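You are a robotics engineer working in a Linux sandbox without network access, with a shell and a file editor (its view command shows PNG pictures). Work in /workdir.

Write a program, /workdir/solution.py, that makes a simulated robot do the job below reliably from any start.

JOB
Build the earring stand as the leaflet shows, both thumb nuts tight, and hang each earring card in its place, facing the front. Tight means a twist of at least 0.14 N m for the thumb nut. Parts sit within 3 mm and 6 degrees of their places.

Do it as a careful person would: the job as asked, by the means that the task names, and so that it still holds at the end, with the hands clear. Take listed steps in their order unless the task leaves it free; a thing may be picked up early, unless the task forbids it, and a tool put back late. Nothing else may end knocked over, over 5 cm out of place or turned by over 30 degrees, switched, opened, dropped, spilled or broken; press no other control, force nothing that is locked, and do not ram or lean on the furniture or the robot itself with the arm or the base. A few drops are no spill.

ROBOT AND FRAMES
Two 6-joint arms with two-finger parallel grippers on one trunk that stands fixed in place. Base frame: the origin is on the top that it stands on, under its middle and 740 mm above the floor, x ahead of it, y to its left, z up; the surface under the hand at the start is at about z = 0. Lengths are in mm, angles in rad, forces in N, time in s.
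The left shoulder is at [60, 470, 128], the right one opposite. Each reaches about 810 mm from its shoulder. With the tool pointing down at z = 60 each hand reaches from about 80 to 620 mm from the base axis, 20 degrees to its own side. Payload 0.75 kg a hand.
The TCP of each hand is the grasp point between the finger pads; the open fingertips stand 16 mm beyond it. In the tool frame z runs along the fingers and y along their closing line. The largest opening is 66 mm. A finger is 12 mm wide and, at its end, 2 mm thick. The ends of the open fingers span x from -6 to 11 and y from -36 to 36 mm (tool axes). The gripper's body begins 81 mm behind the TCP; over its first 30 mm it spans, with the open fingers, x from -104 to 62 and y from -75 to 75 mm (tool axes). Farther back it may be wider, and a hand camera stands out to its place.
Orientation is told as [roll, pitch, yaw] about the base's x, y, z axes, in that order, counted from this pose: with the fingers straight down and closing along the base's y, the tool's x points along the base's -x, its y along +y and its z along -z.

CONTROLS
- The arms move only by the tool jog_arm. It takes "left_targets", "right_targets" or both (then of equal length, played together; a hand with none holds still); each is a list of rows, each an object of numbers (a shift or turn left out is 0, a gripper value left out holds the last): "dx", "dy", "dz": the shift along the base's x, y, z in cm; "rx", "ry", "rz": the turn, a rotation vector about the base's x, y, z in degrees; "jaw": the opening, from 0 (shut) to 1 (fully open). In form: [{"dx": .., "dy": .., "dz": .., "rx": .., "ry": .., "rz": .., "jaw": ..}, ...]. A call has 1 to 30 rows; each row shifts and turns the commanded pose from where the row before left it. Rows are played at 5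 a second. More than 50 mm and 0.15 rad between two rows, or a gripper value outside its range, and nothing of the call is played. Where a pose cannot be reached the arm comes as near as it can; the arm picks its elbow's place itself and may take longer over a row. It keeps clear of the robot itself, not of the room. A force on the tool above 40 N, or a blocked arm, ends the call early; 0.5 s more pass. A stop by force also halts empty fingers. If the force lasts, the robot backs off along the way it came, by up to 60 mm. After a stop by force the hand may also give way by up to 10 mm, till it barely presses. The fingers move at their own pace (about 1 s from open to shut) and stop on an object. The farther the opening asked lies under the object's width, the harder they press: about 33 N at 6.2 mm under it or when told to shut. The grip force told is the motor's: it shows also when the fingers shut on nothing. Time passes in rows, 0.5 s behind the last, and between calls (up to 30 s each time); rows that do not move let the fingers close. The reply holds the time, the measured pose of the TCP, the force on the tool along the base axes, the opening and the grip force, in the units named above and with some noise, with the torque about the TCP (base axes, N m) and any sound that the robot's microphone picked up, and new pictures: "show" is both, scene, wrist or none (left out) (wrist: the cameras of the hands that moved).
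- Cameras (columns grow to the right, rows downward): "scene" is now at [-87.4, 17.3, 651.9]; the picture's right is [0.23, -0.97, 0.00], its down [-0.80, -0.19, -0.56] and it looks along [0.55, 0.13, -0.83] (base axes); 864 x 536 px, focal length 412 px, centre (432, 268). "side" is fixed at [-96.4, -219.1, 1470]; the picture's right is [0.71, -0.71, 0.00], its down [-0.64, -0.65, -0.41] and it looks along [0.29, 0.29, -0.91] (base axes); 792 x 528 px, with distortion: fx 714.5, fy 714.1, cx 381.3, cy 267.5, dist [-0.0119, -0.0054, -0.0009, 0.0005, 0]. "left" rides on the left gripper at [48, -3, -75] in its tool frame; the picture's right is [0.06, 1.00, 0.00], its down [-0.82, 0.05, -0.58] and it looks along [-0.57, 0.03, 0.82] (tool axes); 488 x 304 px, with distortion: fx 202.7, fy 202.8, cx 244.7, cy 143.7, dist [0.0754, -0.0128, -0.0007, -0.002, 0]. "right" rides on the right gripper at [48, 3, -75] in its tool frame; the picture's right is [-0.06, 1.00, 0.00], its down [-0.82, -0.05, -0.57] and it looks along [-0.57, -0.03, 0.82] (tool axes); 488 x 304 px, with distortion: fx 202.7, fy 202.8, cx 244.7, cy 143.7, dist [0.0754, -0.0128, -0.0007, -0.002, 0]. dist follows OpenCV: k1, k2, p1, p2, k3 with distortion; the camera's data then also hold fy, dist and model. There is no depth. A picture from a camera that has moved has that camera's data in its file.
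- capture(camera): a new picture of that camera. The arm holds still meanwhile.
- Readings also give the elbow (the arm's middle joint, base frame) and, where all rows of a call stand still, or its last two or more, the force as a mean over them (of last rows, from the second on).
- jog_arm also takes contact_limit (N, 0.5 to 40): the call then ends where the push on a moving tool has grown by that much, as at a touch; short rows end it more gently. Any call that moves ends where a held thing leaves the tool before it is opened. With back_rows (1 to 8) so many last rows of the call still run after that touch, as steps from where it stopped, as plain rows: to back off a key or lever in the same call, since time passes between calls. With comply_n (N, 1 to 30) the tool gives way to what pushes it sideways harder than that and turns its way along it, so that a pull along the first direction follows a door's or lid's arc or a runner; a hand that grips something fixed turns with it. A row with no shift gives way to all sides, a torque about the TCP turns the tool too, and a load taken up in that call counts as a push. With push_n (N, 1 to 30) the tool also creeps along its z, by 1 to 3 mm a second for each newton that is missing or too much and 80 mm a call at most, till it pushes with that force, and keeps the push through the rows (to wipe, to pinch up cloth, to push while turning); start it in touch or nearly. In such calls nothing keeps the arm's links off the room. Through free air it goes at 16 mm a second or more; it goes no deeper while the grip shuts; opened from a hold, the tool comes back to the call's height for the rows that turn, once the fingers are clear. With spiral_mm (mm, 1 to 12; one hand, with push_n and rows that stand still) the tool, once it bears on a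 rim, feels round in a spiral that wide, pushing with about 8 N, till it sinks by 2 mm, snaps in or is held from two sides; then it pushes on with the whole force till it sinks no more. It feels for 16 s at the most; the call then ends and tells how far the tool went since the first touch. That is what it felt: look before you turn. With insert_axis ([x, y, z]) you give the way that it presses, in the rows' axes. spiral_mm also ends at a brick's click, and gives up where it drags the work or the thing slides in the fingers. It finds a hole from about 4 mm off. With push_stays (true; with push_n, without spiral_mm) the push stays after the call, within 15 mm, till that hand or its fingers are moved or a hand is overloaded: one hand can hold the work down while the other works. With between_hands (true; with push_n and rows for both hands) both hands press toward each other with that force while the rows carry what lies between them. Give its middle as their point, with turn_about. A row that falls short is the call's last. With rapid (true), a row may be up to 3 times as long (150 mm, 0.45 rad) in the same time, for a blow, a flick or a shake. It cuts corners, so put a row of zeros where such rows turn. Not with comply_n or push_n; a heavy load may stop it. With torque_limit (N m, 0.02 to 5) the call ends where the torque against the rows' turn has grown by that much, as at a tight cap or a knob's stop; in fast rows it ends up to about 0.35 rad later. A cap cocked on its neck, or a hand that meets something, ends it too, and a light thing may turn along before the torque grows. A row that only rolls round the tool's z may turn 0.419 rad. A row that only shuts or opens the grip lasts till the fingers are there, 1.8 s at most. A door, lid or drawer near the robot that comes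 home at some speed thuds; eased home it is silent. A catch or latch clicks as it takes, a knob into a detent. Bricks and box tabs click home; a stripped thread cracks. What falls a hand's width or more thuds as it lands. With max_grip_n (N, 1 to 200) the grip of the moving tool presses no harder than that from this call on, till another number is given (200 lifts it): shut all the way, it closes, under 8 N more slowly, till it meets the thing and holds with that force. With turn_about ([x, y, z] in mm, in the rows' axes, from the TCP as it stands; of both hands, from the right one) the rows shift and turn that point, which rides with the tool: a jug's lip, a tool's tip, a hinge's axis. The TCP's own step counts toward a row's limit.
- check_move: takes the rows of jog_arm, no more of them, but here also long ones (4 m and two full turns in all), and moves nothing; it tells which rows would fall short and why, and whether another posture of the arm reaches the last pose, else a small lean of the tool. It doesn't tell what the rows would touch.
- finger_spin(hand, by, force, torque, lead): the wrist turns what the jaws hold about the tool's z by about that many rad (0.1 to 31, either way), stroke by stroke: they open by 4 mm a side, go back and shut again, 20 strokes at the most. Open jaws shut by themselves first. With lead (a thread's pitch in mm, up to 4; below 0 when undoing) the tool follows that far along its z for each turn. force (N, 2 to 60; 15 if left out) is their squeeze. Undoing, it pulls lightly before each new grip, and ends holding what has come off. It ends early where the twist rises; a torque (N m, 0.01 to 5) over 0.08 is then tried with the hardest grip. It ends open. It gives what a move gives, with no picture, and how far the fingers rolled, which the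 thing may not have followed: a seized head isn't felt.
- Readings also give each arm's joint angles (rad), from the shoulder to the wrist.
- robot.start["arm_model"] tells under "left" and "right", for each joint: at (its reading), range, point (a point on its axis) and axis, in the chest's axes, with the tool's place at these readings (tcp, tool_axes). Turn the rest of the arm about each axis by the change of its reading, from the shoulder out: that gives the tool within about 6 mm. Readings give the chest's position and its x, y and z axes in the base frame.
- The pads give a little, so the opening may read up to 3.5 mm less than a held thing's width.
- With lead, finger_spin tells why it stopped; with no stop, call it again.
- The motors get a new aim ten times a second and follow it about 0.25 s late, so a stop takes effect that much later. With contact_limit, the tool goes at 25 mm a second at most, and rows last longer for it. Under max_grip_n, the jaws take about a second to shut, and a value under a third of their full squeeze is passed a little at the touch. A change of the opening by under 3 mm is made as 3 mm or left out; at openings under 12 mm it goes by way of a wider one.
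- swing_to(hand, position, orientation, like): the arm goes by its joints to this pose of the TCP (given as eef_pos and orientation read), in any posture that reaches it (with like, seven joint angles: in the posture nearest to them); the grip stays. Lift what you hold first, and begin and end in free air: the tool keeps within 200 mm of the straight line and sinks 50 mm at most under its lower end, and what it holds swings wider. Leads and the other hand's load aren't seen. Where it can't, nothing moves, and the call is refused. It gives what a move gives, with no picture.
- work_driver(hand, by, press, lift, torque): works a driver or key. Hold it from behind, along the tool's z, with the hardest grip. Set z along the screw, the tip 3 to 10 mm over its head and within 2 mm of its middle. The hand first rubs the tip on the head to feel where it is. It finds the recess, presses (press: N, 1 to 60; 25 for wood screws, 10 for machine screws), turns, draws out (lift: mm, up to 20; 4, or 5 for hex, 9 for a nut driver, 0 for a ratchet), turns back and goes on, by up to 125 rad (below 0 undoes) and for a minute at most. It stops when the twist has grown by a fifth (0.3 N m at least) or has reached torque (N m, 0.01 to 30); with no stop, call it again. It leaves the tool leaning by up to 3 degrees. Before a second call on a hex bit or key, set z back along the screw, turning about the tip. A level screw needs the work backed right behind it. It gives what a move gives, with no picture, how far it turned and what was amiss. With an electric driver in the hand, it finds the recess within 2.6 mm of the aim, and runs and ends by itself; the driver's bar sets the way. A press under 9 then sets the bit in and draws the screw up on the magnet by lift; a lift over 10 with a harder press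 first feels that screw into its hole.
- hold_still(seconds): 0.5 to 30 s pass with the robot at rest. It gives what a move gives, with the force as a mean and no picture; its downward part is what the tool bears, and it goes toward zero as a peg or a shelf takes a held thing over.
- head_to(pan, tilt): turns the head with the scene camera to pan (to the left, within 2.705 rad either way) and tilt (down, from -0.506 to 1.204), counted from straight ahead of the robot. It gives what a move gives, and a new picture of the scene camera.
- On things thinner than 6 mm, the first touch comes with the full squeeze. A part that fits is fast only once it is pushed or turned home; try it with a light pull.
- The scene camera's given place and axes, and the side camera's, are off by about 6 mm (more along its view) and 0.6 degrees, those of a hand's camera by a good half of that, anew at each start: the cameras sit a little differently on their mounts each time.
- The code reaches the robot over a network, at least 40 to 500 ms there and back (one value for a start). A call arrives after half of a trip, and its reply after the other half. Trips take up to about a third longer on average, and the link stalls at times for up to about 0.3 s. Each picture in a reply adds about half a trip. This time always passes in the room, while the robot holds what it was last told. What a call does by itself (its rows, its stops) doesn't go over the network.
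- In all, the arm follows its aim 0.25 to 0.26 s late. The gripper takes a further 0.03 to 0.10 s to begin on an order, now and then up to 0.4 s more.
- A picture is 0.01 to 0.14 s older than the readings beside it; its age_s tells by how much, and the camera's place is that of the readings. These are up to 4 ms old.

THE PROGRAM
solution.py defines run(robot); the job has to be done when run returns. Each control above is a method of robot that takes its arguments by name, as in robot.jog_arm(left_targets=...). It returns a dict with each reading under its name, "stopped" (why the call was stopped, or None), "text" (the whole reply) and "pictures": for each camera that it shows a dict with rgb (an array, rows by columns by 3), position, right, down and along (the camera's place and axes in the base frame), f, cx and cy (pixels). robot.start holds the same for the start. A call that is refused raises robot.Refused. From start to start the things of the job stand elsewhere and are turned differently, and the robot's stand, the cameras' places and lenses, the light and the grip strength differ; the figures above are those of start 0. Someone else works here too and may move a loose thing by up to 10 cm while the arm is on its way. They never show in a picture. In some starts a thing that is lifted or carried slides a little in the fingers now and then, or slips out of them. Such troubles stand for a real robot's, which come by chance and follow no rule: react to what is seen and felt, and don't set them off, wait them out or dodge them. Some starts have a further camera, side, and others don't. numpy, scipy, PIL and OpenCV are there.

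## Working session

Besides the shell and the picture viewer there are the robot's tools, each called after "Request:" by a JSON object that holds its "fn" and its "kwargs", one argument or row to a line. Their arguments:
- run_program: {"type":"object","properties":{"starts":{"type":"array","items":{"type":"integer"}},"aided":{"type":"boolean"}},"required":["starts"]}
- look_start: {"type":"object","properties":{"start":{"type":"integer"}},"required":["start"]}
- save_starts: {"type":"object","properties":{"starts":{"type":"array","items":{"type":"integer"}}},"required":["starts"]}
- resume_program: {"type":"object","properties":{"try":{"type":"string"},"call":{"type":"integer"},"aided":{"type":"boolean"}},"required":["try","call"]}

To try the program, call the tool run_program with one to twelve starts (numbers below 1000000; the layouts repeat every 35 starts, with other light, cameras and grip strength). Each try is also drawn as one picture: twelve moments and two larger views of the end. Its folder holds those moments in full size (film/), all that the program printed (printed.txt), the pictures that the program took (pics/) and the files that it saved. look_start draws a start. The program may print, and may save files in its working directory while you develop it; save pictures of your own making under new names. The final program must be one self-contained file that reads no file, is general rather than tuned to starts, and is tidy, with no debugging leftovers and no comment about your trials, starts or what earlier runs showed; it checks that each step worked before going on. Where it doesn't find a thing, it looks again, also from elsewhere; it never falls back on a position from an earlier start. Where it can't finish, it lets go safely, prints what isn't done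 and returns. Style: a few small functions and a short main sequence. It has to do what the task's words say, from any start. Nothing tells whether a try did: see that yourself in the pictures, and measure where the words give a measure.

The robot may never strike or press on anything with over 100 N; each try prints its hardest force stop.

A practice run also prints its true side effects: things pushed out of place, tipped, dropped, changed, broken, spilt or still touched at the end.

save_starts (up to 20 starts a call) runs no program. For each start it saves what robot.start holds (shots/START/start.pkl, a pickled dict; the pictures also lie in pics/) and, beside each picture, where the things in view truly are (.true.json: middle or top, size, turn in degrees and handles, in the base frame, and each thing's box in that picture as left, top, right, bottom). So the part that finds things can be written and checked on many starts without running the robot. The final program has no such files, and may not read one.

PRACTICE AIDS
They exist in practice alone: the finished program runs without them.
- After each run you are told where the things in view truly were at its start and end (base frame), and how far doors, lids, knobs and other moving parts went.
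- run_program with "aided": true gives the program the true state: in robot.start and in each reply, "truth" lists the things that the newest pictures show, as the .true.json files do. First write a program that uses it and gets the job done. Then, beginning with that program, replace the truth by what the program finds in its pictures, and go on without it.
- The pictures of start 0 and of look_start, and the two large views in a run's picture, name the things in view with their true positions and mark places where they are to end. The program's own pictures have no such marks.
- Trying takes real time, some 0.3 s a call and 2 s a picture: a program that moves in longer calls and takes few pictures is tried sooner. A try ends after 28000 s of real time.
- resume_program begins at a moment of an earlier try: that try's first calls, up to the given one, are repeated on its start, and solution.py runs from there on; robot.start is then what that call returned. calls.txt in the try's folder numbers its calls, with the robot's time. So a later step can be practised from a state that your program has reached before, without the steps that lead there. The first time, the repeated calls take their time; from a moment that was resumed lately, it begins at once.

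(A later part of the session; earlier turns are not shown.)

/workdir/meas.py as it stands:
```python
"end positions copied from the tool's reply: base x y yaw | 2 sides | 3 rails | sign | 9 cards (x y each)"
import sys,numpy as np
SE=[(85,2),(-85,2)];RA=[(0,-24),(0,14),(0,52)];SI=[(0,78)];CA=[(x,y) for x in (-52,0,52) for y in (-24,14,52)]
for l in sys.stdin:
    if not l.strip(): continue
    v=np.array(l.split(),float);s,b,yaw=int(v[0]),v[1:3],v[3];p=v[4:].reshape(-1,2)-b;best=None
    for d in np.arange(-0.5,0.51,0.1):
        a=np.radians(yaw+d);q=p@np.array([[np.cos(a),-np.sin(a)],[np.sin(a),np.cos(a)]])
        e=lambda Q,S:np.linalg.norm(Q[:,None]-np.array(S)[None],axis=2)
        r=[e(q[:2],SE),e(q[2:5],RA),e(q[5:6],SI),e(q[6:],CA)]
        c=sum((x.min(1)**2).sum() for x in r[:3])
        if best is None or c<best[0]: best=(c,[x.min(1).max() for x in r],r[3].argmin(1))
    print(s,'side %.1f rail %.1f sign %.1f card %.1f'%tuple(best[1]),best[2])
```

View /workdir/v/end057.png

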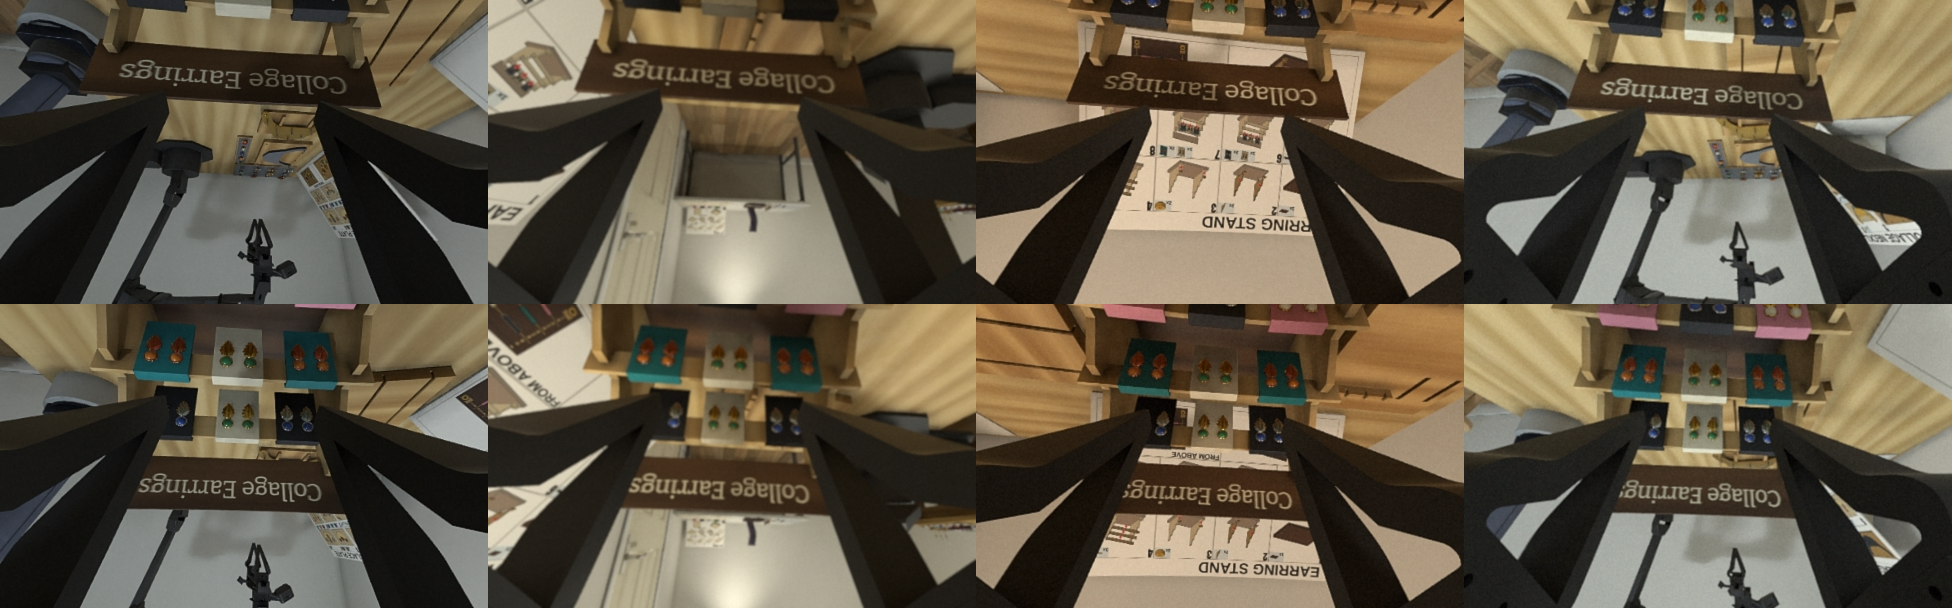

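```bash
cd /workdir; cat src/i_nuts.py; cat src/k_tray.py
```

```text
# ---------------------------------------------------------------- the thumb nuts

TIGHT, WRIST_FRICTION = 0.14, 0.045  # N m


def spot_nut(cell, nut, reach):
    """Finds a loose nut in the last picture, within reach of where it should lie."""
    expected, ground = nut.at, cell.relief([nut]).under(nut.at[:3, 3]).clip(0, 18)
    maps = edge_maps(cell.picture(), cell.bodies([part for part in cell.parts if part is not nut]))
    for nut.at in candidates(cell.view, maps, NUT, pose((*expected[:2, 3], ground)), reach, [0])[:2]:
        if cell.locate(nut, spread((1.5, 1.5, 0.5), 0.1), 0.2):
            return
    nut.at = expected
    raise Trouble("a nut is not where it was")


def take_nut(cell, nut):
    def grip():
        grips = [pose(nut.at[:3, 3], (0, 0, yaw)) @ hand_at((-2.5, 0, 5), 0, pitch)
                 for yaw in range(0, 360, 20) for pitch in (0, 8)]
        return cell.easiest(grips, 40, [0, 4] * 18, [nut])

    nut.shape, nut.frame, nut.at = NUT, "table", upright(cell.where(nut))
    cell.travel(raised(grip(), 40), jaw=40)
    cell.look("tool", "stand", "tray")
    spot_nut(cell, nut, 30)
    target = inv(nut.at) @ grip()
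    cell.travel(raised(nut.at @ target, 15))
    cell.look("tool")
    spot_nut(cell, nut, 8)
    cell.settle(nut.at @ target, 1.2)
    nut.at[:3, :3] = pose(rpy=(0, 0, np.degrees(turn_about_z(cell.world.where() @ DOWN))))[:3, :3]
    cell.seize(nut, 20.5)
    cell.go(raised(cell.world.where(), 25))


def stroke_ends(cell, x):
    """The hand's turns, in the stand's frame, between which it can turn a nut without touching the side."""
    middle = cell.leaning(cell.world.where("stand") @ hand_at((x, STUD_Y, 29), -90))[1][5]
    return np.degrees(np.clip(middle + np.radians([40, -40]), -3, 3) - middle) - 90


def start_nut(cell, nut, x):
    """Sets the held nut on its stud, pecking round where it stays on top, and gives it a first turn."""
    (first, last), held = stroke_ends(cell, x), nut.at

    def at(height, dx=0, dy=0, turn=first):
        target = pose((x, STUD_Y, height), (0, 0, turn)) @ pose((dx, dy, 0))
        return cell.carrying(nut, cell.world.where("stand") @ target)

    for ring in (1.3, 1.8, 1.3):
        cell.travel(at(46, 12))
        cell.track("stand")
        nut.at = held
        cell.locate(nut, spread((1.5, 0.5, 1), 1))
        for aside in [(0, 0), *circle(0, 0, ring, 5)]:
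            cell.settle(at(38, *aside), 1.2)
            cell.go(at(27, *aside), speed=4, pressing=True)
            if cell.within(nut, "stand")[2, 3] < 31.3:
                cell.go(at(27, *aside, last), pressing=True)
                cell.release(nut, 32, "stand", pose((x, STUD_Y, 28)))
                return
            cell.go(at(38, *aside))
    raise Trouble("a nut does not go onto its stud")


def centre_on_nut(cell, nut, x, turn, offset):
    """Brings the open fingers round a nut on its stud, the middle of the pads by offset beside its axis."""
    def at():
        return cell.world.where("stand") @ pose((x, STUD_Y, TOP + FOOT), (0, 0, turn)) @ hand_at((-offset, 0, 4))

    cell.arm.grip(32)
    if norm(difference(at(), cell.world.where())[:3]) > 25:
        cell.travel(raised(at(), 20))
        cell.track("stand")
    cell.go(at())
    cell.track("stand")
    cell.locate(nut, spread((0.3, 0.3, 2), 0.1))
    cell.settle(at(), 1.3)
    cell.arm.send(cell.arm.relax())
    return cell.arm.goal[5]


def run_nut_down(cell, nut, x):
    """Turns a nut stroke by stroke until it resists; tells the twists that the wrist has read on the way."""
    arm, (first, last), free = cell.arm, stroke_ends(cell, x), []
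    while len(free) * (first - last) < 11 * 360:
        start = centre_on_nut(cell, nut, x, first, 2.5)
        for _ in range(8):
            arm.send([opening(32), *arm.roll(start, 22), {}, opening(0)])
            if not arm.send(arm.roll(start + np.radians(last - first), 12), torque_limit=0.1):
                return free
            free.append(arm.twist())
            if arm.width < 12:
                cell.hand_over(nut, "table")
                raise Trouble("a nut is not on its stud")
            if arm.width < 19.7:
                break
    raise Trouble("a nut does not take to its thread")


def wrench_nut(cell, nut, x):
    """Turns a seated nut on by small steps, until the pads slip over its facets; tells the highest twist read."""
    arm, start, twists = cell.arm, centre_on_nut(cell, nut, x, np.mean(stroke_ends(cell, x)) + 20, 0), [0, 0]
    arm.grip(0)
    for angle in start - np.radians(np.arange(4, 41, 3)):
        arm.send(arm.roll(angle, 2))
        twists.append(arm.twist() * (arm.width > 19.7))
        if np.mean(twists[-2:]) > 0.32:
            break
    arm.grip(32)
    return np.convolve(twists, (0.5, 0.5)).max()


def tighten_nut(cell, nut, x):
    """Tells whether two strokes have reached the twist that is asked for, over and above the wrist's friction."""
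    free, twists = [WRIST_FRICTION], [0, 0]
    while sorted(twists)[-2] < TIGHT and len(twists) < 12:
        if twists[-1] < TIGHT / 2:
            free += run_nut_down(cell, nut, x)
        twists.append(wrench_nut(cell, nut, x) - np.median(free))
    nut.at = pose((x, STUD_Y, TOP + FOOT))
    cell.go(raised(cell.world.where(), 20))
    return sorted(twists)[-2] >= TIGHT
# ---------------------------------------------------------------- the tray of cards

MAST = np.r_[np.insert(circle(0, 0, 60), 2, 20, 1), np.insert(circle(0, 0, 30), 2, 300, 1)]
CARD_REACH = 570


def tray_room(cell, places, hand):
    """For each place: the free room round the tray, and round a square of half-width hand above it."""
    others = [place(cell.where(part), part.shape.points[::9]) for part in cell.parts if part.frame != "tray"]
    points = np.concatenate([MAST, *others])
    gaps = abs((points[:, :2] - places[:, None]) @ cell.world.where("tray")[:2, :2]).max(-1)
    return (gaps - np.interp(points[:, 2], (60, 115), (80, hand))).min(-1)


def tray_shift(cell):
    """The straight pull, about along the tray, after which the cards are best in reach with room for the hand."""
    tray, pulls = cell.world.where("tray"), []
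    corners = np.array(rectangle(-56, 56, -56, 56)) @ tray[:2, :2].T - cell.arm.shoulder[:2]
    for angle in range(-21, 22, 3):
        places = place(tray @ pose(rpy=(0, 0, angle)), [(0, -k, 0) for k in range(0, 330, 10)])[:, :2]
        room = np.minimum(tray_room(cell, places, 95), places[:, 1] + 70)
        tolls = np.cumsum(1 + 10 * (np.maximum(25 - room, 0) / 19) ** 3)
        beyond = np.maximum(norm(places[:, None] + corners, axis=-1).max(-1) - CARD_REACH, 0)
        marks = tolls + beyond + 1.5 * np.maximum(15 - tray_room(cell, places, 130), 0) + abs(angle) / 3
        pulls.append((marks.min(), places[marks.argmin()]))
    return place(inv(tray), (*min(pulls, key=mark_of)[1], 0))


def slide_tray(cell, start, end, jaw, shift, turn=0):
    """Lowers the fingers to the start and takes the tray along to the end, both in the tray's frame."""
    cell.travel(raised(cell.world.where("tray") @ start, 50), jaw=jaw)
    cell.track("tray")
    tray = cell.world.where("tray")
    cell.settle(raised(tray @ start, 42), 2)
    cell.go(tray @ start)
    cell.go(tray @ end, speed=28, pressing=True)
    cell.world.put("tray", tray @ pose(shift, (0, 0, turn)), 6, 5)
    backed = pose(-13 * tray[:3, :3] @ unit(shift)) @ cell.world.where()
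    cell.go(backed, raised(backed, 45))
    middle = cell.world.where("tray")[:3, 3]
    azimuth = np.degrees(np.arctan2(*(middle - cell.arm.shoulder)[1::-1]))
    views = [looking_at(middle, 230, azimuth + aside, 65) for aside in (0, 30, -30)]
    cell.travel(cell.easiest(views, 66), jaw=66)
    cell.track("tray")


def fetch_tray(cell):
    """Draws the tray into reach, a fingertip behind the foot of a card in its near row; notes where it has stood."""
    relief = cell.relief([part for part in cell.parts if part.frame == "tray"])
    for _ in range(4):
        tray, shift = cell.world.where("tray"), tray_shift(cell)
        if norm(shift) < 25:
            return
        places = [tray @ pose(share * shift) for share in np.linspace(0, 1, 6)]
        grips = [(hand_at((0, -54, 23), yaw, pitch), abs(pitch) / 4)
                 for yaw in (0, 180) for pitch in (0, -8, 8, -16, 16)]
        grip = min(grips, key=lambda g: g[1] + max(cell.awkwardness(m @ g[0], 28, relief) for m in places))[0]
        cell.tray_trail.append(tray)
        turn = np.degrees(np.arctan2(shift[0], -shift[1])) * (1 - np.exp(-norm(shift) / 120))
        slide_tray(cell, grip, pose(shift, (0, 0, turn)) @ pose((0, -19, 0)) @ grip, 28, shift, turn)
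    raise Trouble("the tray does not come nearer")


def return_tray(cell):
    """Pushes the tray back by its near edge the way it came; the hand leans away from the mast at first."""
    for _ in range(12):
        if not cell.tray_trail:
            return
        shift = (inv(cell.world.where("tray")) @ cell.tray_trail[-1])[:3, 3]
        if shift[1] < 25:
            cell.tray_trail.pop()
            continue
        slant = np.clip(shift[0] / shift[1], -0.45, 0.45)
        shift[0] = slant * shift[1]
        slide_tray(cell, hand_at((-80 * slant, -100, 10), 90, 12), hand_at(shift + (-80 * slant, -86, 10), 90, -8),
                   66, shift)
    raise Trouble("the tray does not go back")
```

```bash
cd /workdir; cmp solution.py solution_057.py
```

```text
(no output)
```

Request:
{"fn": "run_program", "kwargs": {
  "starts": [117,118,119,120,121,122,123,124,125,126,127,128]
}}

```text
start 117: the program ran to its end; ended at 1245 s after 697 calls; force stops 0; side effects: none; picture: runs/058_start117/film.png
truly, at the start (base frame, mm): earring stand base middle [381.0, 253.0, 18.0], turned -81.0 degrees; stepped side middle [308.0, 568.0, 84.0], turned -93.0 degrees; stepped side middle [306.0, 528.0, 84.0], turned -93.0 degrees; card rail middle [293.0, 415.0, 32.0], turned -3.0 degrees; card rail middle [294.0, 441.0, 32.0], turned -3.0 degrees; card rail middle [295.0, 467.0, 32.0], turned -3.0 degrees; stall sign middle [296.0, 493.0, 45.0], turned -3.0 degrees; earring card middle [417.0, 13.0, 31.0], turned -95.0 degrees; earring card middle [366.0, 73.0, 31.0], turned -95.0 degrees; earring card middle [469.0, -47.0, 31.0], turned -95.0 degrees; earring card middle [357.0, -38.0, 31.0], turned -95.0 degrees; earring card middle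 [422.0, 69.0, 31.0], turned -95.0 degrees; earring card middle [473.0, 8.0, 31.0], turned -95.0 degrees; earring card middle [413.0, -43.0, 31.0], turned -95.0 degrees; earring card middle [361.0, 17.0, 31.0], turned -95.0 degrees; earring card middle [478.0, 64.0, 31.0], turned -95.0 degrees
truly, at the end (base frame, mm): earring stand base middle [376.0, 254.0, 18.0], turned -82.0 degrees; stepped side middle [366.0, 339.0, 84.0], turned -82.0 degrees; stepped side middle [389.0, 170.0, 84.0], turned -82.0 degrees; card rail middle [351.0, 251.0, 74.0], turned -82.0 degrees; card rail middle [389.0, 256.0, 102.0], turned -82.0 degrees; card rail middle [427.0, 262.0, 130.0], turned -82.0 degrees; stall sign middle [452.0, 265.0, 171.0], turned -82.0 degrees; earring card middle [344.0, 303.0, 61.0], turned -82.0 degrees; earring card middle [420.0, 313.0, 117.0], turned -82.0 degrees; earring card middle [358.0, 199.0, 61.0], turned -82.0 degrees; earring card middle [382.0, 308.0, 89.0], turned -82.0 degrees; earring card middle [389.0, 255.0, 89.0], turned -82.0 degrees; earring card middle [396.0, 204.0, 89.0], turned -82.0 degrees; earring card middle [433.0, 210.0, 117.0], turned -82.0 degrees; earring card middle [426.0, 261.0, 117.0], turned -82.0 degrees; earring card middle [351.0, 251.0, 61.0], turned -82.0 degrees

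start 118: the program ran to its end; ended at 1243 s after 651 calls; force stops 0; side effects: none; picture: runs/058_start118/film.png
truly, at the start (base frame, mm): earring stand base middle [190.0, 166.0, 18.0], turned 101.0 degrees; stepped side middle [380.0, 512.0, 84.0], turned -81.0 degrees; stepped side middle [386.0, 472.0, 84.0], turned -81.0 degrees; card rail middle [395.0, 358.0, 32.0], turned 9.0 degrees; card rail middle [391.0, 384.0, 32.0], turned 9.0 degrees; card rail middle [387.0, 410.0, 32.0], turned 9.0 degrees; stall sign middle [383.0, 435.0, 45.0], turned 9.0 degrees; earring card middle [414.0, 57.0, 31.0], turned -101.0 degrees; earring card middle [370.0, 123.0, 31.0], turned -101.0 degrees; earring card middle [458.0, -9.0, 31.0], turned -101.0 degrees; earring card middle [348.0, 13.0, 31.0], turned -101.0 degrees; earring card middle [425.0, 112.0, 31.0], turned -101.0 degrees; earring card middle [469.0, 46.0, 31.0], turned -101.0 degrees; earring card middle [403.0, 2.0, 31.0], turned -101.0 degrees; earring card middle [359.0, 68.0, 31.0], turned -101.0 degrees; earring card middle [480.0, 101.0, 31.0], turned -101.0 degrees
truly, at the end (base frame, mm): earring stand base middle [188.0, 175.0, 18.0], turned 102.0 degrees; stepped side middle [204.0, 92.0, 84.0], turned 102.0 degrees; stepped side middle [168.0, 258.0, 84.0], turned 102.0 degrees; card rail middle [212.0, 181.0, 74.0], turned -78.0 degrees; card rail middle [175.0, 173.0, 102.0], turned -78.0 degrees; card rail middle [137.0, 164.0, 130.0], turned -78.0 degrees; stall sign middle [112.0, 159.0, 171.0], turned -78.0 degrees; earring card middle [223.0, 130.0, 61.0], turned 102.0 degrees; earring card middle [149.0, 113.0, 117.0], turned 102.0 degrees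; earring card middle [201.0, 232.0, 61.0], turned 102.0 degrees; earring card middle [186.0, 122.0, 89.0], turned 102.0 degrees; earring card middle [175.0, 174.0, 89.0], turned 102.0 degrees; earring card middle [164.0, 222.0, 89.0], turned 102.0 degrees; earring card middle [126.0, 215.0, 117.0], turned 102.0 degrees; earring card middle [138.0, 164.0, 117.0], turned 102.0 degrees; earring card middle [212.0, 181.0, 61.0], turned 102.0 degrees

start 119: the program ran to its end; ended at 1299 s after 652 calls; force stops 0; side effects: none; picture: runs/058_start119/film.png
truly, at the start (base frame, mm): earring stand base middle [269.0, 210.0, 18.0], turned -177.0 degrees; stepped side middle [413.0, 517.0, 84.0], turned -93.0 degrees; stepped side middle [411.0, 477.0, 84.0], turned -93.0 degrees; card rail middle [397.0, 364.0, 32.0], turned -3.0 degrees; card rail middle [399.0, 390.0, 32.0], turned -3.0 degrees; card rail middle [400.0, 416.0, 32.0], turned -3.0 degrees; stall sign middle [401.0, 442.0, 45.0], turned -3.0 degrees; earring card middle [421.0, -20.0, 31.0], turned -95.0 degrees; earring card middle [370.0, 40.0, 31.0], turned -95.0 degrees; earring card middle [471.0, -81.0, 31.0], turned -95.0 degrees; earring card middle [360.0, -71.0, 31.0], turned -95.0 degrees; earring card middle [425.0, 35.0, 31.0], turned -95.0 degrees; earring card middle [476.0, -25.0, 31.0], turned -95.0 degrees; earring card middle [416.0, -76.0, 31.0], turned -95.0 degrees; earring card middle [365.0, -15.0, 31.0], turned -95.0 degrees; earring card middle [481.0, 31.0, 31.0], turned -95.0 degrees
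truly, at the end (base frame, mm): earring stand base middle [263.0, 217.0, 18.0], turned -177.0 degrees; stepped side middle [348.0, 220.0, 84.0], turned -177.0 degrees; stepped side middle [178.0, 210.0, 84.0], turned -177.0 degrees; card rail middle [261.0, 241.0, 74.0], turned 3.0 degrees; card rail middle [264.0, 203.0, 102.0], turned 3.0 degrees; card rail middle [266.0, 165.0, 130.0], turned 3.0 degrees; stall sign middle [267.0, 139.0, 171.0], turned 3.0 degrees; earring card middle [313.0, 245.0, 61.0], turned -177.0 degrees; earring card middle [318.0, 169.0, 117.0], turned -177.0 degrees; earring card middle [209.0, 239.0, 61.0], turned -177.0 degrees; earring card middle [316.0, 207.0, 89.0], turned -177.0 degrees; earring card middle [264.0, 204.0, 89.0], turned -177.0 degrees; earring card middle [211.0, 201.0, 89.0], turned -177.0 degrees; earring card middle [214.0, 163.0, 117.0], turned -177.0 degrees; earring card middle [265.0, 166.0, 117.0], turned -177.0 degrees; earring card middle [261.0, 242.0, 61.0], turned -177.0 degrees

start 120: the program ran to its end; ended at 1261 s after 648 calls; force stops 0; side effects: none; picture: runs/058_start120/film.png
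truly, at the start (base frame, mm): earring stand base middle [292.0, 204.0, 18.0], turned -95.0 degrees; stepped side middle [302.0, 511.0, 84.0], turned -91.0 degrees; stepped side middle [301.0, 471.0, 84.0], turned -91.0 degrees; card rail middle [290.0, 357.0, 32.0], turned -1.0 degrees; card rail middle [291.0, 383.0, 32.0], turned -1.0 degrees; card rail middle [292.0, 409.0, 32.0], turned -1.0 degrees; stall sign middle [292.0, 435.0, 45.0], turned -1.0 degrees; earring card middle [381.0, -37.0, 31.0], turned -97.0 degrees; earring card middle [333.0, 26.0, 31.0], turned -97.0 degrees; earring card middle [430.0, -100.0, 31.0], turned -97.0 degrees; earring card middle [319.0, -85.0, 31.0], turned -97.0 degrees; earring card middle [389.0, 19.0, 31.0], turned -97.0 degrees; earring card middle [437.0, -44.0, 31.0], turned -97.0 degrees; earring card middle [374.0, -92.0, 31.0], turned -97.0 degrees; earring card middle [326.0, -30.0, 31.0], turned -97.0 degrees; earring card middle [444.0, 11.0, 31.0], turned -97.0 degrees
truly, at the end (base frame, mm): earring stand base middle [292.0, 200.0, 18.0], turned -95.0 degrees; stepped side middle [302.0, 285.0, 84.0], turned -95.0 degrees; stepped side middle [286.0, 115.0, 84.0], turned -95.0 degrees; card rail middle [268.0, 202.0, 74.0], turned 85.0 degrees; card rail middle [305.0, 199.0, 102.0], turned -95.0 degrees; card rail middle [343.0, 195.0, 130.0], turned -95.0 degrees; stall sign middle [370.0, 193.0, 171.0], turned -95.0 degrees; earring card middle [272.0, 254.0, 61.0], turned -95.0 degrees; earring card middle [348.0, 247.0, 117.0], turned -95.0 degrees; earring card middle [262.0, 151.0, 61.0], turned -95.0 degrees; earring card middle [310.0, 250.0, 89.0], turned -95.0 degrees; earring card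 middle [305.0, 199.0, 89.0], turned -95.0 degrees; earring card middle [300.0, 147.0, 89.0], turned -95.0 degrees; earring card middle [338.0, 143.0, 117.0], turned -95.0 degrees; earring card middle [343.0, 194.0, 117.0], turned -95.0 degrees; earring card middle [267.0, 202.0, 61.0], turned -95.0 degrees

start 121: the program ran to its end; ended at 1298 s after 601 calls; force stops 0; side effects: none; picture: runs/058_start121/film.png
truly, at the start (base frame, mm): earring stand base middle [389.0, 194.0, 18.0], turned 17.0 degrees; stepped side middle [363.0, 514.0, 84.0], turned -92.0 degrees; stepped side middle [362.0, 474.0, 84.0], turned -92.0 degrees; card rail middle [351.0, 360.0, 32.0], turned -2.0 degrees; card rail middle [351.0, 386.0, 32.0], turned -2.0 degrees; card rail middle [352.0, 412.0, 32.0], turned -2.0 degrees; stall sign middle [353.0, 438.0, 45.0], turned -2.0 degrees; earring card middle [416.0, -39.0, 31.0], turned -96.0 degrees; earring card middle [366.0, 23.0, 31.0], turned -96.0 degrees; earring card middle [465.0, -101.0, 31.0], turned -96.0 degrees; earring card middle [354.0, -88.0, 31.0], turned -96.0 degrees; earring card middle [422.0, 17.0, 31.0], turned -96.0 degrees; earring card middle [472.0, -45.0, 31.0], turned -96.0 degrees; earring card middle [410.0, -95.0, 31.0], turned -96.0 degrees; earring card middle [360.0, -33.0, 31.0], turned -96.0 degrees; earring card middle [478.0, 11.0, 31.0], turned -96.0 degrees
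truly, at the end (base frame, mm): earring stand base middle [390.0, 200.0, 18.0], turned 17.0 degrees; stepped side middle [308.0, 177.0, 84.0], turned 17.0 degrees; stepped side middle [470.0, 226.0, 84.0], turned 17.0 degrees; card rail middle [397.0, 177.0, 74.0], turned -163.0 degrees; card rail middle [386.0, 213.0, 102.0], turned 17.0 degrees; card rail middle [375.0, 249.0, 130.0], turned 17.0 degrees; stall sign middle [368.0, 274.0, 171.0], turned 17.0 degrees; earring card middle [349.0, 162.0, 61.0], turned 17.0 degrees; earring card middle [325.0, 234.0, 117.0], turned 17.0 degrees; earring card middle [447.0, 192.0, 61.0], turned 17.0 degrees; earring card middle [336.0, 197.0, 89.0], turned 17.0 degrees; earring card middle [387.0, 213.0, 89.0], turned 17.0 degrees; earring card middle [436.0, 228.0, 89.0], turned 17.0 degrees; earring card middle [425.0, 264.0, 117.0], turned 17.0 degrees; earring card middle [377.0, 249.0, 117.0], turned 17.0 degrees; earring card middle [396.0, 176.0, 61.0], turned 17.0 degrees

start 122: the program ran to its end; ended at 1196 s after 635 calls; force stops 0; side effects: none; picture: runs/058_start122/film.png
truly, at the start (base frame, mm): earring stand base middle [354.0, 229.0, 18.0], turned -91.0 degrees; stepped side middle [285.0, 542.0, 84.0], turned -95.0 degrees; stepped side middle [281.0, 502.0, 84.0], turned -95.0 degrees; card rail middle [263.0, 389.0, 32.0], turned -5.0 degrees; card rail middle [266.0, 415.0, 32.0], turned -5.0 degrees; card rail middle [268.0, 441.0, 32.0], turned -5.0 degrees; stall sign middle [270.0, 467.0, 45.0], turned -5.0 degrees; earring card middle [381.0, 5.0, 31.0], turned -91.0 degrees; earring card middle [326.0, 63.0, 31.0], turned -91.0 degrees; earring card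 middle [436.0, -52.0, 31.0], turned -91.0 degrees; earring card middle [324.0, -49.0, 31.0], turned -91.0 degrees; earring card middle [382.0, 61.0, 31.0], turned -91.0 degrees; earring card middle [437.0, 4.0, 31.0], turned -91.0 degrees; earring card middle [380.0, -51.0, 31.0], turned -91.0 degrees; earring card middle [325.0, 7.0, 31.0], turned -91.0 degrees; earring card middle [438.0, 60.0, 31.0], turned -91.0 degrees
truly, at the end (base frame, mm): earring stand base middle [348.0, 232.0, 18.0], turned -91.0 degrees; stepped side middle [351.0, 317.0, 84.0], turned -90.0 degrees; stepped side middle [349.0, 147.0, 84.0], turned -90.0 degrees; card rail middle [324.0, 232.0, 74.0], turned -90.0 degrees; card rail middle [362.0, 232.0, 102.0], turned -90.0 degrees; card rail middle [400.0, 232.0, 130.0], turned -90.0 degrees; stall sign middle [426.0, 232.0, 171.0], turned -90.0 degrees; earring card middle [324.0, 285.0, 61.0], turned -90.0 degrees; earring card middle [400.0, 283.0, 117.0], turned -90.0 degrees; earring card middle [323.0, 179.0, 61.0], turned -90.0 degrees; earring card middle [362.0, 285.0, 89.0], turned -90.0 degrees; earring card middle [361.0, 232.0, 89.0], turned -90.0 degrees; earring card middle [361.0, 180.0, 89.0], turned -90.0 degrees; earring card middle [399.0, 179.0, 117.0], turned -90.0 degrees; earring card middle [400.0, 233.0, 117.0], turned -90.0 degrees; earring card middle [324.0, 232.0, 61.0], turned -90.0 degrees

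start 123: the program ran to its end; ended at 1243 s after 650 calls; force stops 0; side effects: none; picture: runs/058_start123/film.png
truly, at the start (base frame, mm): earring stand base middle [423.0, 195.0, 18.0], turned -90.0 degrees; stepped side middle [354.0, 512.0, 84.0], turned -96.0 degrees; stepped side middle [350.0, 473.0, 84.0], turned -96.0 degrees; card rail middle [330.0, 360.0, 32.0], turned -6.0 degrees; card rail middle [332.0, 386.0, 32.0], turned -6.0 degrees; card rail middle [335.0, 412.0, 32.0], turned -6.0 degrees; stall sign middle [338.0, 438.0, 45.0], turned -6.0 degrees; earring card middle [438.0, -47.0, 31.0], turned -90.0 degrees; earring card middle [382.0, 9.0, 31.0], turned -90.0 degrees; earring card middle [495.0, -102.0, 31.0], turned -90.0 degrees; earring card middle [383.0, -103.0, 31.0], turned -90.0 degrees; earring card middle [438.0, 9.0, 31.0], turned -90.0 degrees; earring card middle [494.0, -46.0, 31.0], turned -90.0 degrees; earring card middle [439.0, -103.0, 31.0], turned -90.0 degrees; earring card middle [382.0, -47.0, 31.0], turned -90.0 degrees; earring card middle [494.0, 10.0, 31.0], turned -90.0 degrees
truly, at the end (base frame, mm): earring stand base middle [416.0, 201.0, 18.0], turned -92.0 degrees; stepped side middle [420.0, 287.0, 84.0], turned -92.0 degrees; stepped side middle [415.0, 117.0, 84.0], turned -92.0 degrees; card rail middle [392.0, 203.0, 74.0], turned -92.0 degrees; card rail middle [430.0, 202.0, 102.0], turned -92.0 degrees; card rail middle [468.0, 200.0, 130.0], turned -92.0 degrees; stall sign middle [494.0, 199.0, 171.0], turned -92.0 degrees; earring card middle [393.0, 254.0, 61.0], turned -92.0 degrees; earring card middle [469.0, 253.0, 117.0], turned -92.0 degrees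; earring card middle [390.0, 150.0, 61.0], turned -92.0 degrees; earring card middle [431.0, 254.0, 89.0], turned -92.0 degrees; earring card middle [429.0, 202.0, 89.0], turned -92.0 degrees; earring card middle [428.0, 148.0, 89.0], turned -92.0 degrees; earring card middle [466.0, 147.0, 117.0], turned -92.0 degrees; earring card middle [468.0, 200.0, 117.0], turned -92.0 degrees; earring card middle [392.0, 204.0, 61.0], turned -92.0 degrees

start 124: the program ran to its end; ended at 1753 s after 785 calls; force stops 0; side effects: none; picture: runs/058_start124/film.png
truly, at the start (base frame, mm): earring stand base middle [367.0, 173.0, 18.0], turned -180.0 degrees; stepped side middle [424.0, 464.0, 84.0], turned -94.0 degrees; stepped side middle [421.0, 424.0, 84.0], turned -94.0 degrees; card rail middle [405.0, 311.0, 32.0], turned -4.0 degrees; card rail middle [407.0, 337.0, 32.0], turned -4.0 degrees; card rail middle [409.0, 363.0, 32.0], turned -4.0 degrees; stall sign middle [410.0, 388.0, 45.0], turned -4.0 degrees; earring card middle [419.0, -29.0, 31.0], turned -101.0 degrees; earring card middle [375.0, 37.0, 31.0], turned -101.0 degrees; earring card middle [463.0, -94.0, 31.0], turned -101.0 degrees; earring card middle [353.0, -73.0, 31.0], turned -101.0 degrees; earring card middle [430.0, 26.0, 31.0], turned -101.0 degrees; earring card middle [474.0, -39.0, 31.0], turned -101.0 degrees; earring card middle [408.0, -84.0, 31.0], turned -101.0 degrees; earring card middle [364.0, -18.0, 31.0], turned -101.0 degrees; earring card middle [485.0, 16.0, 31.0], turned -101.0 degrees
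truly, at the end (base frame, mm): earring stand base middle [355.0, 176.0, 18.0], turned -176.0 degrees; stepped side middle [440.0, 180.0, 84.0], turned -176.0 degrees; stepped side middle [270.0, 169.0, 84.0], turned -176.0 degrees; card rail middle [353.0, 201.0, 74.0], turned 4.0 degrees; card rail middle [356.0, 163.0, 102.0], turned 4.0 degrees; card rail middle [358.0, 125.0, 130.0], turned 4.0 degrees; stall sign middle [360.0, 98.0, 171.0], turned 4.0 degrees; earring card middle [406.0, 204.0, 61.0], turned -176.0 degrees; earring card middle [411.0, 129.0, 117.0], turned -176.0 degrees; earring card middle [300.0, 197.0, 61.0], turned -176.0 degrees; earring card middle [407.0, 166.0, 89.0], turned -176.0 degrees; earring card middle [355.0, 163.0, 89.0], turned -176.0 degrees; earring card middle [304.0, 160.0, 89.0], turned -176.0 degrees; earring card middle [307.0, 122.0, 117.0], turned -176.0 degrees; earring card middle [359.0, 125.0, 117.0], turned -176.0 degrees; earring card middle [352.0, 201.0, 61.0], turned -176.0 degrees
Trouble: a move was cut short: stopped in row 5 (left hand): the held thing left the tool; the commanded pose is now the measured one
Trouble: a move was cut short: stopped in row 6 (left hand): the held thing left the tool; the commanded pose is now the measured one

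start 125: the program ran to its end; ended at 1220 s after 657 calls; force stops 0; side effects: none; picture: runs/058_start125/film.png
truly, at the start (base frame, mm): earring stand base middle [345.0, 184.0, 18.0], turned -86.0 degrees; stepped side middle [282.0, 501.0, 84.0], turned -78.0 degrees; stepped side middle [291.0, 462.0, 84.0], turned -78.0 degrees; card rail middle [306.0, 348.0, 32.0], turned 12.0 degrees; card rail middle [301.0, 374.0, 32.0], turned 12.0 degrees; card rail middle [295.0, 399.0, 32.0], turned 12.0 degrees; stall sign middle [290.0, 425.0, 45.0], turned 12.0 degrees; earring card middle [415.0, -37.0, 31.0], turned -94.0 degrees; earring card middle [363.0, 23.0, 31.0], turned -94.0 degrees; earring card middle [468.0, -96.0, 31.0], turned -94.0 degrees; earring card middle [356.0, -89.0, 31.0], turned -94.0 degrees; earring card middle [419.0, 19.0, 31.0], turned -94.0 degrees; earring card middle [471.0, -40.0, 31.0], turned -94.0 degrees; earring card middle [412.0, -92.0, 31.0], turned -94.0 degrees; earring card middle [359.0, -33.0, 31.0], turned -94.0 degrees; earring card middle [475.0, 16.0, 31.0], turned -94.0 degrees
truly, at the end (base frame, mm): earring stand base middle [345.0, 183.0, 18.0], turned -87.0 degrees; stepped side middle [342.0, 268.0, 84.0], turned -87.0 degrees; stepped side middle [352.0, 98.0, 84.0], turned -86.0 degrees; card rail middle [321.0, 181.0, 74.0], turned 93.0 degrees; card rail middle [359.0, 184.0, 102.0], turned -87.0 degrees; card rail middle [397.0, 186.0, 130.0], turned -87.0 degrees; stall sign middle [423.0, 188.0, 171.0], turned -87.0 degrees; earring card middle [318.0, 234.0, 61.0], turned -87.0 degrees; earring card middle [393.0, 238.0, 117.0], turned -87.0 degrees;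 earring card middle [324.0, 129.0, 61.0], turned -87.0 degrees; earring card middle [355.0, 236.0, 89.0], turned -87.0 degrees; earring card middle [358.0, 183.0, 89.0], turned -87.0 degrees; earring card middle [361.0, 133.0, 89.0], turned -87.0 degrees; earring card middle [399.0, 134.0, 117.0], turned -87.0 degrees; earring card middle [396.0, 186.0, 117.0], turned -87.0 degrees; earring card middle [321.0, 183.0, 61.0], turned -87.0 degrees

start 126: the program ran to its end; ended at 3018 s after 1182 calls; force stops 0; side effects: none; picture: runs/058_start126/film.png
truly, at the start (base frame, mm): earring stand base middle [279.0, 196.0, 18.0], turned -171.0 degrees; stepped side middle [294.0, 501.0, 84.0], turned -86.0 degrees; stepped side middle [296.0, 462.0, 84.0], turned -86.0 degrees; card rail middle [296.0, 347.0, 32.0], turned 4.0 degrees; card rail middle [295.0, 373.0, 32.0], turned 4.0 degrees; card rail middle [293.0, 399.0, 32.0], turned 4.0 degrees; stall sign middle [291.0, 425.0, 45.0], turned 4.0 degrees; earring card middle [413.0, -10.0, 31.0], turned -92.0 degrees; earring card middle [358.0, 47.0, 31.0], turned -92.0 degrees; earring card middle [467.0, -68.0, 31.0], turned -92.0 degrees; earring card middle [355.0, -65.0, 31.0], turned -92.0 degrees; earring card middle [414.0, 46.0, 31.0], turned -92.0 degrees; earring card middle [469.0, -12.0, 31.0], turned -92.0 degrees; earring card middle [411.0, -66.0, 31.0], turned -92.0 degrees; earring card middle [357.0, -9.0, 31.0], turned -92.0 degrees; earring card middle [470.0, 44.0, 31.0], turned -92.0 degrees
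truly, at the end (base frame, mm): earring stand base middle [273.0, 206.0, 18.0], turned -170.0 degrees; stepped side middle [358.0, 218.0, 84.0], turned -170.0 degrees; stepped side middle [190.0, 189.0, 84.0], turned -170.0 degrees; card rail middle [270.0, 229.0, 74.0], turned 10.0 degrees; card rail middle [276.0, 192.0, 102.0], turned 10.0 degrees; card rail middle [283.0, 155.0, 130.0], turned 10.0 degrees; stall sign middle [287.0, 129.0, 171.0], turned 10.0 degrees; earring card middle [322.0, 239.0, 61.0], turned -170.0 degrees; earring card middle [334.0, 164.0, 117.0], turned -170.0 degrees; earring card middle [218.0, 221.0, 61.0], turned -170.0 degrees; earring card middle [327.0, 201.0, 89.0], turned -170.0 degrees; earring card middle [275.0, 192.0, 89.0], turned -170.0 degrees; earring card middle [224.0, 183.0, 89.0], turned -170.0 degrees; earring card middle [231.0, 146.0, 117.0], turned -170.0 degrees; earring card middle [283.0, 155.0, 117.0], turned -170.0 degrees; earring card middle [270.0, 230.0, 61.0], turned -170.0 degrees
Trouble: a move was cut short: stopped in row 17 (left hand): the held thing left the tool; the commanded pose is now the measured one
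Trouble: a move was cut short: stopped in row 11 (left hand): the held thing left the tool; the commanded pose is now the measured one
Trouble: the cream is not between the fingers
Trouble: the cream is not between the fingers

start 127: the program ran to its end; ended at 1465 s after 650 calls; force stops 0; side effects: none; picture: runs/058_start127/film.png
truly, at the start (base frame, mm): earring stand base middle [375.0, 192.0, 18.0], turned -97.0 degrees; stepped side middle [398.0, 501.0, 84.0], turned -89.0 degrees; stepped side middle [399.0, 461.0, 84.0], turned -89.0 degrees; card rail middle [392.0, 347.0, 32.0], turned 1.0 degrees; card rail middle [392.0, 373.0, 32.0], turned 1.0 degrees; card rail middle [391.0, 399.0, 32.0], turned 1.0 degrees; stall sign middle [391.0, 425.0, 45.0], turned 1.0 degrees; earring card middle [408.0, -33.0, 31.0], turned -94.0 degrees; earring card middle [356.0, 27.0, 31.0], turned -94.0 degrees; earring card middle [460.0, -93.0, 31.0], turned -94.0 degrees; earring card middle [348.0, -85.0, 31.0], turned -94.0 degrees; earring card middle [412.0, 23.0, 31.0], turned -94.0 degrees; earring card middle [464.0, -37.0, 31.0], turned -94.0 degrees; earring card middle [404.0, -89.0, 31.0], turned -94.0 degrees; earring card middle [352.0, -29.0, 31.0], turned -94.0 degrees; earring card middle [468.0, 19.0, 31.0], turned -94.0 degrees
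truly, at the end (base frame, mm): earring stand base middle [370.0, 193.0, 18.0], turned -96.0 degrees; stepped side middle [379.0, 278.0, 84.0], turned -96.0 degrees; stepped side middle [364.0, 108.0, 84.0], turned -95.0 degrees; card rail middle [346.0, 195.0, 74.0], turned -95.0 degrees; card rail middle [383.0, 192.0, 102.0], turned -95.0 degrees; card rail middle [421.0, 188.0, 130.0], turned -95.0 degrees; stall sign middle [447.0, 186.0, 171.0], turned -95.0 degrees; earring card middle [350.0, 248.0, 61.0], turned -95.0 degrees; earring card middle [426.0, 239.0, 117.0], turned -95.0 degrees; earring card middle [341.0, 142.0, 61.0], turned -95.0 degrees; earring card middle [388.0, 244.0, 89.0], turned -95.0 degrees; earring card middle [383.0, 191.0, 89.0], turned -95.0 degrees; earring card middle [378.0, 141.0, 89.0], turned -95.0 degrees; earring card middle [416.0, 136.0, 117.0], turned -95.0 degrees; earring card middle [421.0, 187.0, 117.0], turned -95.0 degrees; earring card middle [345.0, 195.0, 61.0], turned -95.0 degrees

start 128: the program ran to its end; ended at 1434 s after 680 calls; force stops 0; side effects: none; picture: runs/058_start128/film.png
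truly, at the start (base frame, mm): earring stand base middle [343.0, 199.0, 18.0], turned 174.0 degrees; stepped side middle [305.0, 521.0, 84.0], turned -92.0 degrees; stepped side middle [304.0, 481.0, 84.0], turned -92.0 degrees; card rail middle [292.0, 368.0, 32.0], turned -2.0 degrees; card rail middle [293.0, 394.0, 32.0], turned -2.0 degrees; card rail middle [294.0, 420.0, 32.0], turned -2.0 degrees; stall sign middle [295.0, 446.0, 45.0], turned -2.0 degrees; earring card middle [386.0, -20.0, 31.0], turned -83.0 degrees; earring card middle [323.0, 29.0, 31.0], turned -83.0 degrees; earring card middle [448.0, -69.0, 31.0], turned -83.0 degrees; earring card middle [337.0, -83.0, 31.0], turned -83.0 degrees; earring card middle [379.0, 35.0, 31.0], turned -83.0 degrees; earring card middle [441.0, -13.0, 31.0], turned -83.0 degrees; earring card middle [393.0, -76.0, 31.0], turned -83.0 degrees; earring card middle [330.0, -27.0, 31.0], turned -83.0 degrees; earring card middle [435.0, 42.0, 31.0], turned -83.0 degrees
truly, at the end (base frame, mm): earring stand base middle [336.0, 204.0, 18.0], turned 174.0 degrees; stepped side middle [421.0, 193.0, 84.0], turned 174.0 degrees; stepped side middle [251.0, 211.0, 84.0], turned 175.0 degrees; card rail middle [338.0, 228.0, 74.0], turned -6.0 degrees; card rail middle [335.0, 190.0, 102.0], turned -6.0 degrees; card rail middle [331.0, 152.0, 130.0], turned -6.0 degrees; stall sign middle [329.0, 126.0, 171.0], turned -6.0 degrees; earring card middle [390.0, 223.0, 61.0], turned 174.0 degrees; earring card middle [382.0, 147.0, 117.0], turned 174.0 degrees; earring card middle [286.0, 234.0, 61.0], turned 174.0 degrees; earring card middle [385.0, 185.0, 89.0], turned 174.0 degrees; earring card middle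 [334.0, 191.0, 89.0], turned 174.0 degrees; earring card middle [282.0, 196.0, 89.0], turned 174.0 degrees; earring card middle [280.0, 158.0, 117.0], turned 174.0 degrees; earring card middle [332.0, 153.0, 117.0], turned 174.0 degrees; earring card middle [338.0, 228.0, 61.0], turned 174.0 degrees
Trouble: a nut is not where it was
```

```bash
cd /workdir; python3 meas.py <<'X'
117 376 254 -82 366 339 389 170 351 251 389 256 427 262 452 265 344 303 420 313 358 199 382 308 389 255 396 204 433 210 426 261 351 251
118 188 175 102 204 92 168 258 212 181 175 173 137 164 112 159 223 130 149 113 201 232 186 122 175 174 164 222 126 215 138 164 212 181
119 263 217 -177 348 220 178 210 261 241 264 203 266 165 267 139 313 245 318 169 209 239 316 207 264 204 211 201 214 163 265 166 261 242
120 292 200 -95 302 285 286 115 268 202 305 199 343 195 370 193 272 254 348 247 262 151 310 250 305 199 300 147 338 143 343 194 267 202
121 390 200 17 308 177 470 226 397 177 386 213 375 249 368 274 349 162 325 234 447 192 336 197 387 213 436 228 425 264 377 249 396 176
122 348 232 -91 351 317 349 147 324 232 362 232 400 232 426 232 324 285 400 283 323 179 362 285 361 232 361 180 399 179 400 233 324 232
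123 416 201 -92 420 287 415 117 392 203 430 202 468 200 494 199 393 254 469 253 390 150 431 254 429 202 428 148 466 147 468 200 392 204
124 355 176 -176 440 180 270 169 353 201 356 163 358 125 360 98 406 204 411 129 300 197 407 166 355 163 304 160 307 122 359 125 352 201
125 345 183 -87 342 268 352 98 321 181 359 184 397 186 423 188 318 234 393 238 324 129 355 236 358 183 361 133 399 134 396 186 321 183
126 273 206 -170 358 218 190 189 270 229 276 192 283 155 287 129 322 239 334 164 218 221 327 201 275 192 224 183 231 146 283 155 270 230
127 370 193 -96 379 278 364 108 346 195 383 192 421 188 447 186 350 248 426 239 341 142 388 244 383 191 378 141 416 136 421 187 345 195
128 336 204 174 421 193 251 211 338 228 335 190 331 152 329 126 390 223 382 147 286 234 385 185 334 191 282 196 280 158 332 153 338 228
X
sed -n 1,3p runs/058_start126/calls.txt
```

```text
117 side 0.8 rail 1.3 sign 1.2 card 1.7 [0 2 6 1 4 7 8 5 3]
118 side 0.5 rail 1.2 sign 0.5 card 2.1 [0 2 6 1 4 7 8 5 3]
119 side 0.3 rail 0.6 sign 0.5 card 1.3 [0 2 6 1 4 7 8 5 3]
120 side 0.6 rail 1.0 sign 0.4 card 1.4 [0 2 6 1 4 7 8 5 3]
121 side 0.9 rail 0.8 sign 0.9 card 2.2 [0 2 6 1 4 7 8 5 3]
122 side 0.3 rail 0.5 sign 0.7 card 1.5 [0 2 6 1 4 7 8 5 3]
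123 side 1.2 rail 1.4 sign 0.2 card 2.3 [0 2 6 1 4 7 8 5 3]
124 side 0.6 rail 1.1 sign 0.2 card 1.8 [0 2 6 1 4 7 8 5 3]
125 side 0.3 rail 0.5 sign 0.3 card 1.6 [0 2 6 1 4 7 8 5 3]
126 side 1.2 rail 1.3 sign 0.5 card 2.0 [0 2 6 1 4 7 8 5 3]
127 side 1.3 rail 1.0 sign 0.8 card 1.5 [0 2 6 1 4 7 8 5 3]
128 side 0.8 rail 0.4 sign 0.8 card 1.4 [0 2 6 1 4 7 8 5 3]
1 4.5 s jog_arm
2 9.0 s jog_arm
3 10.4 s head_to
```

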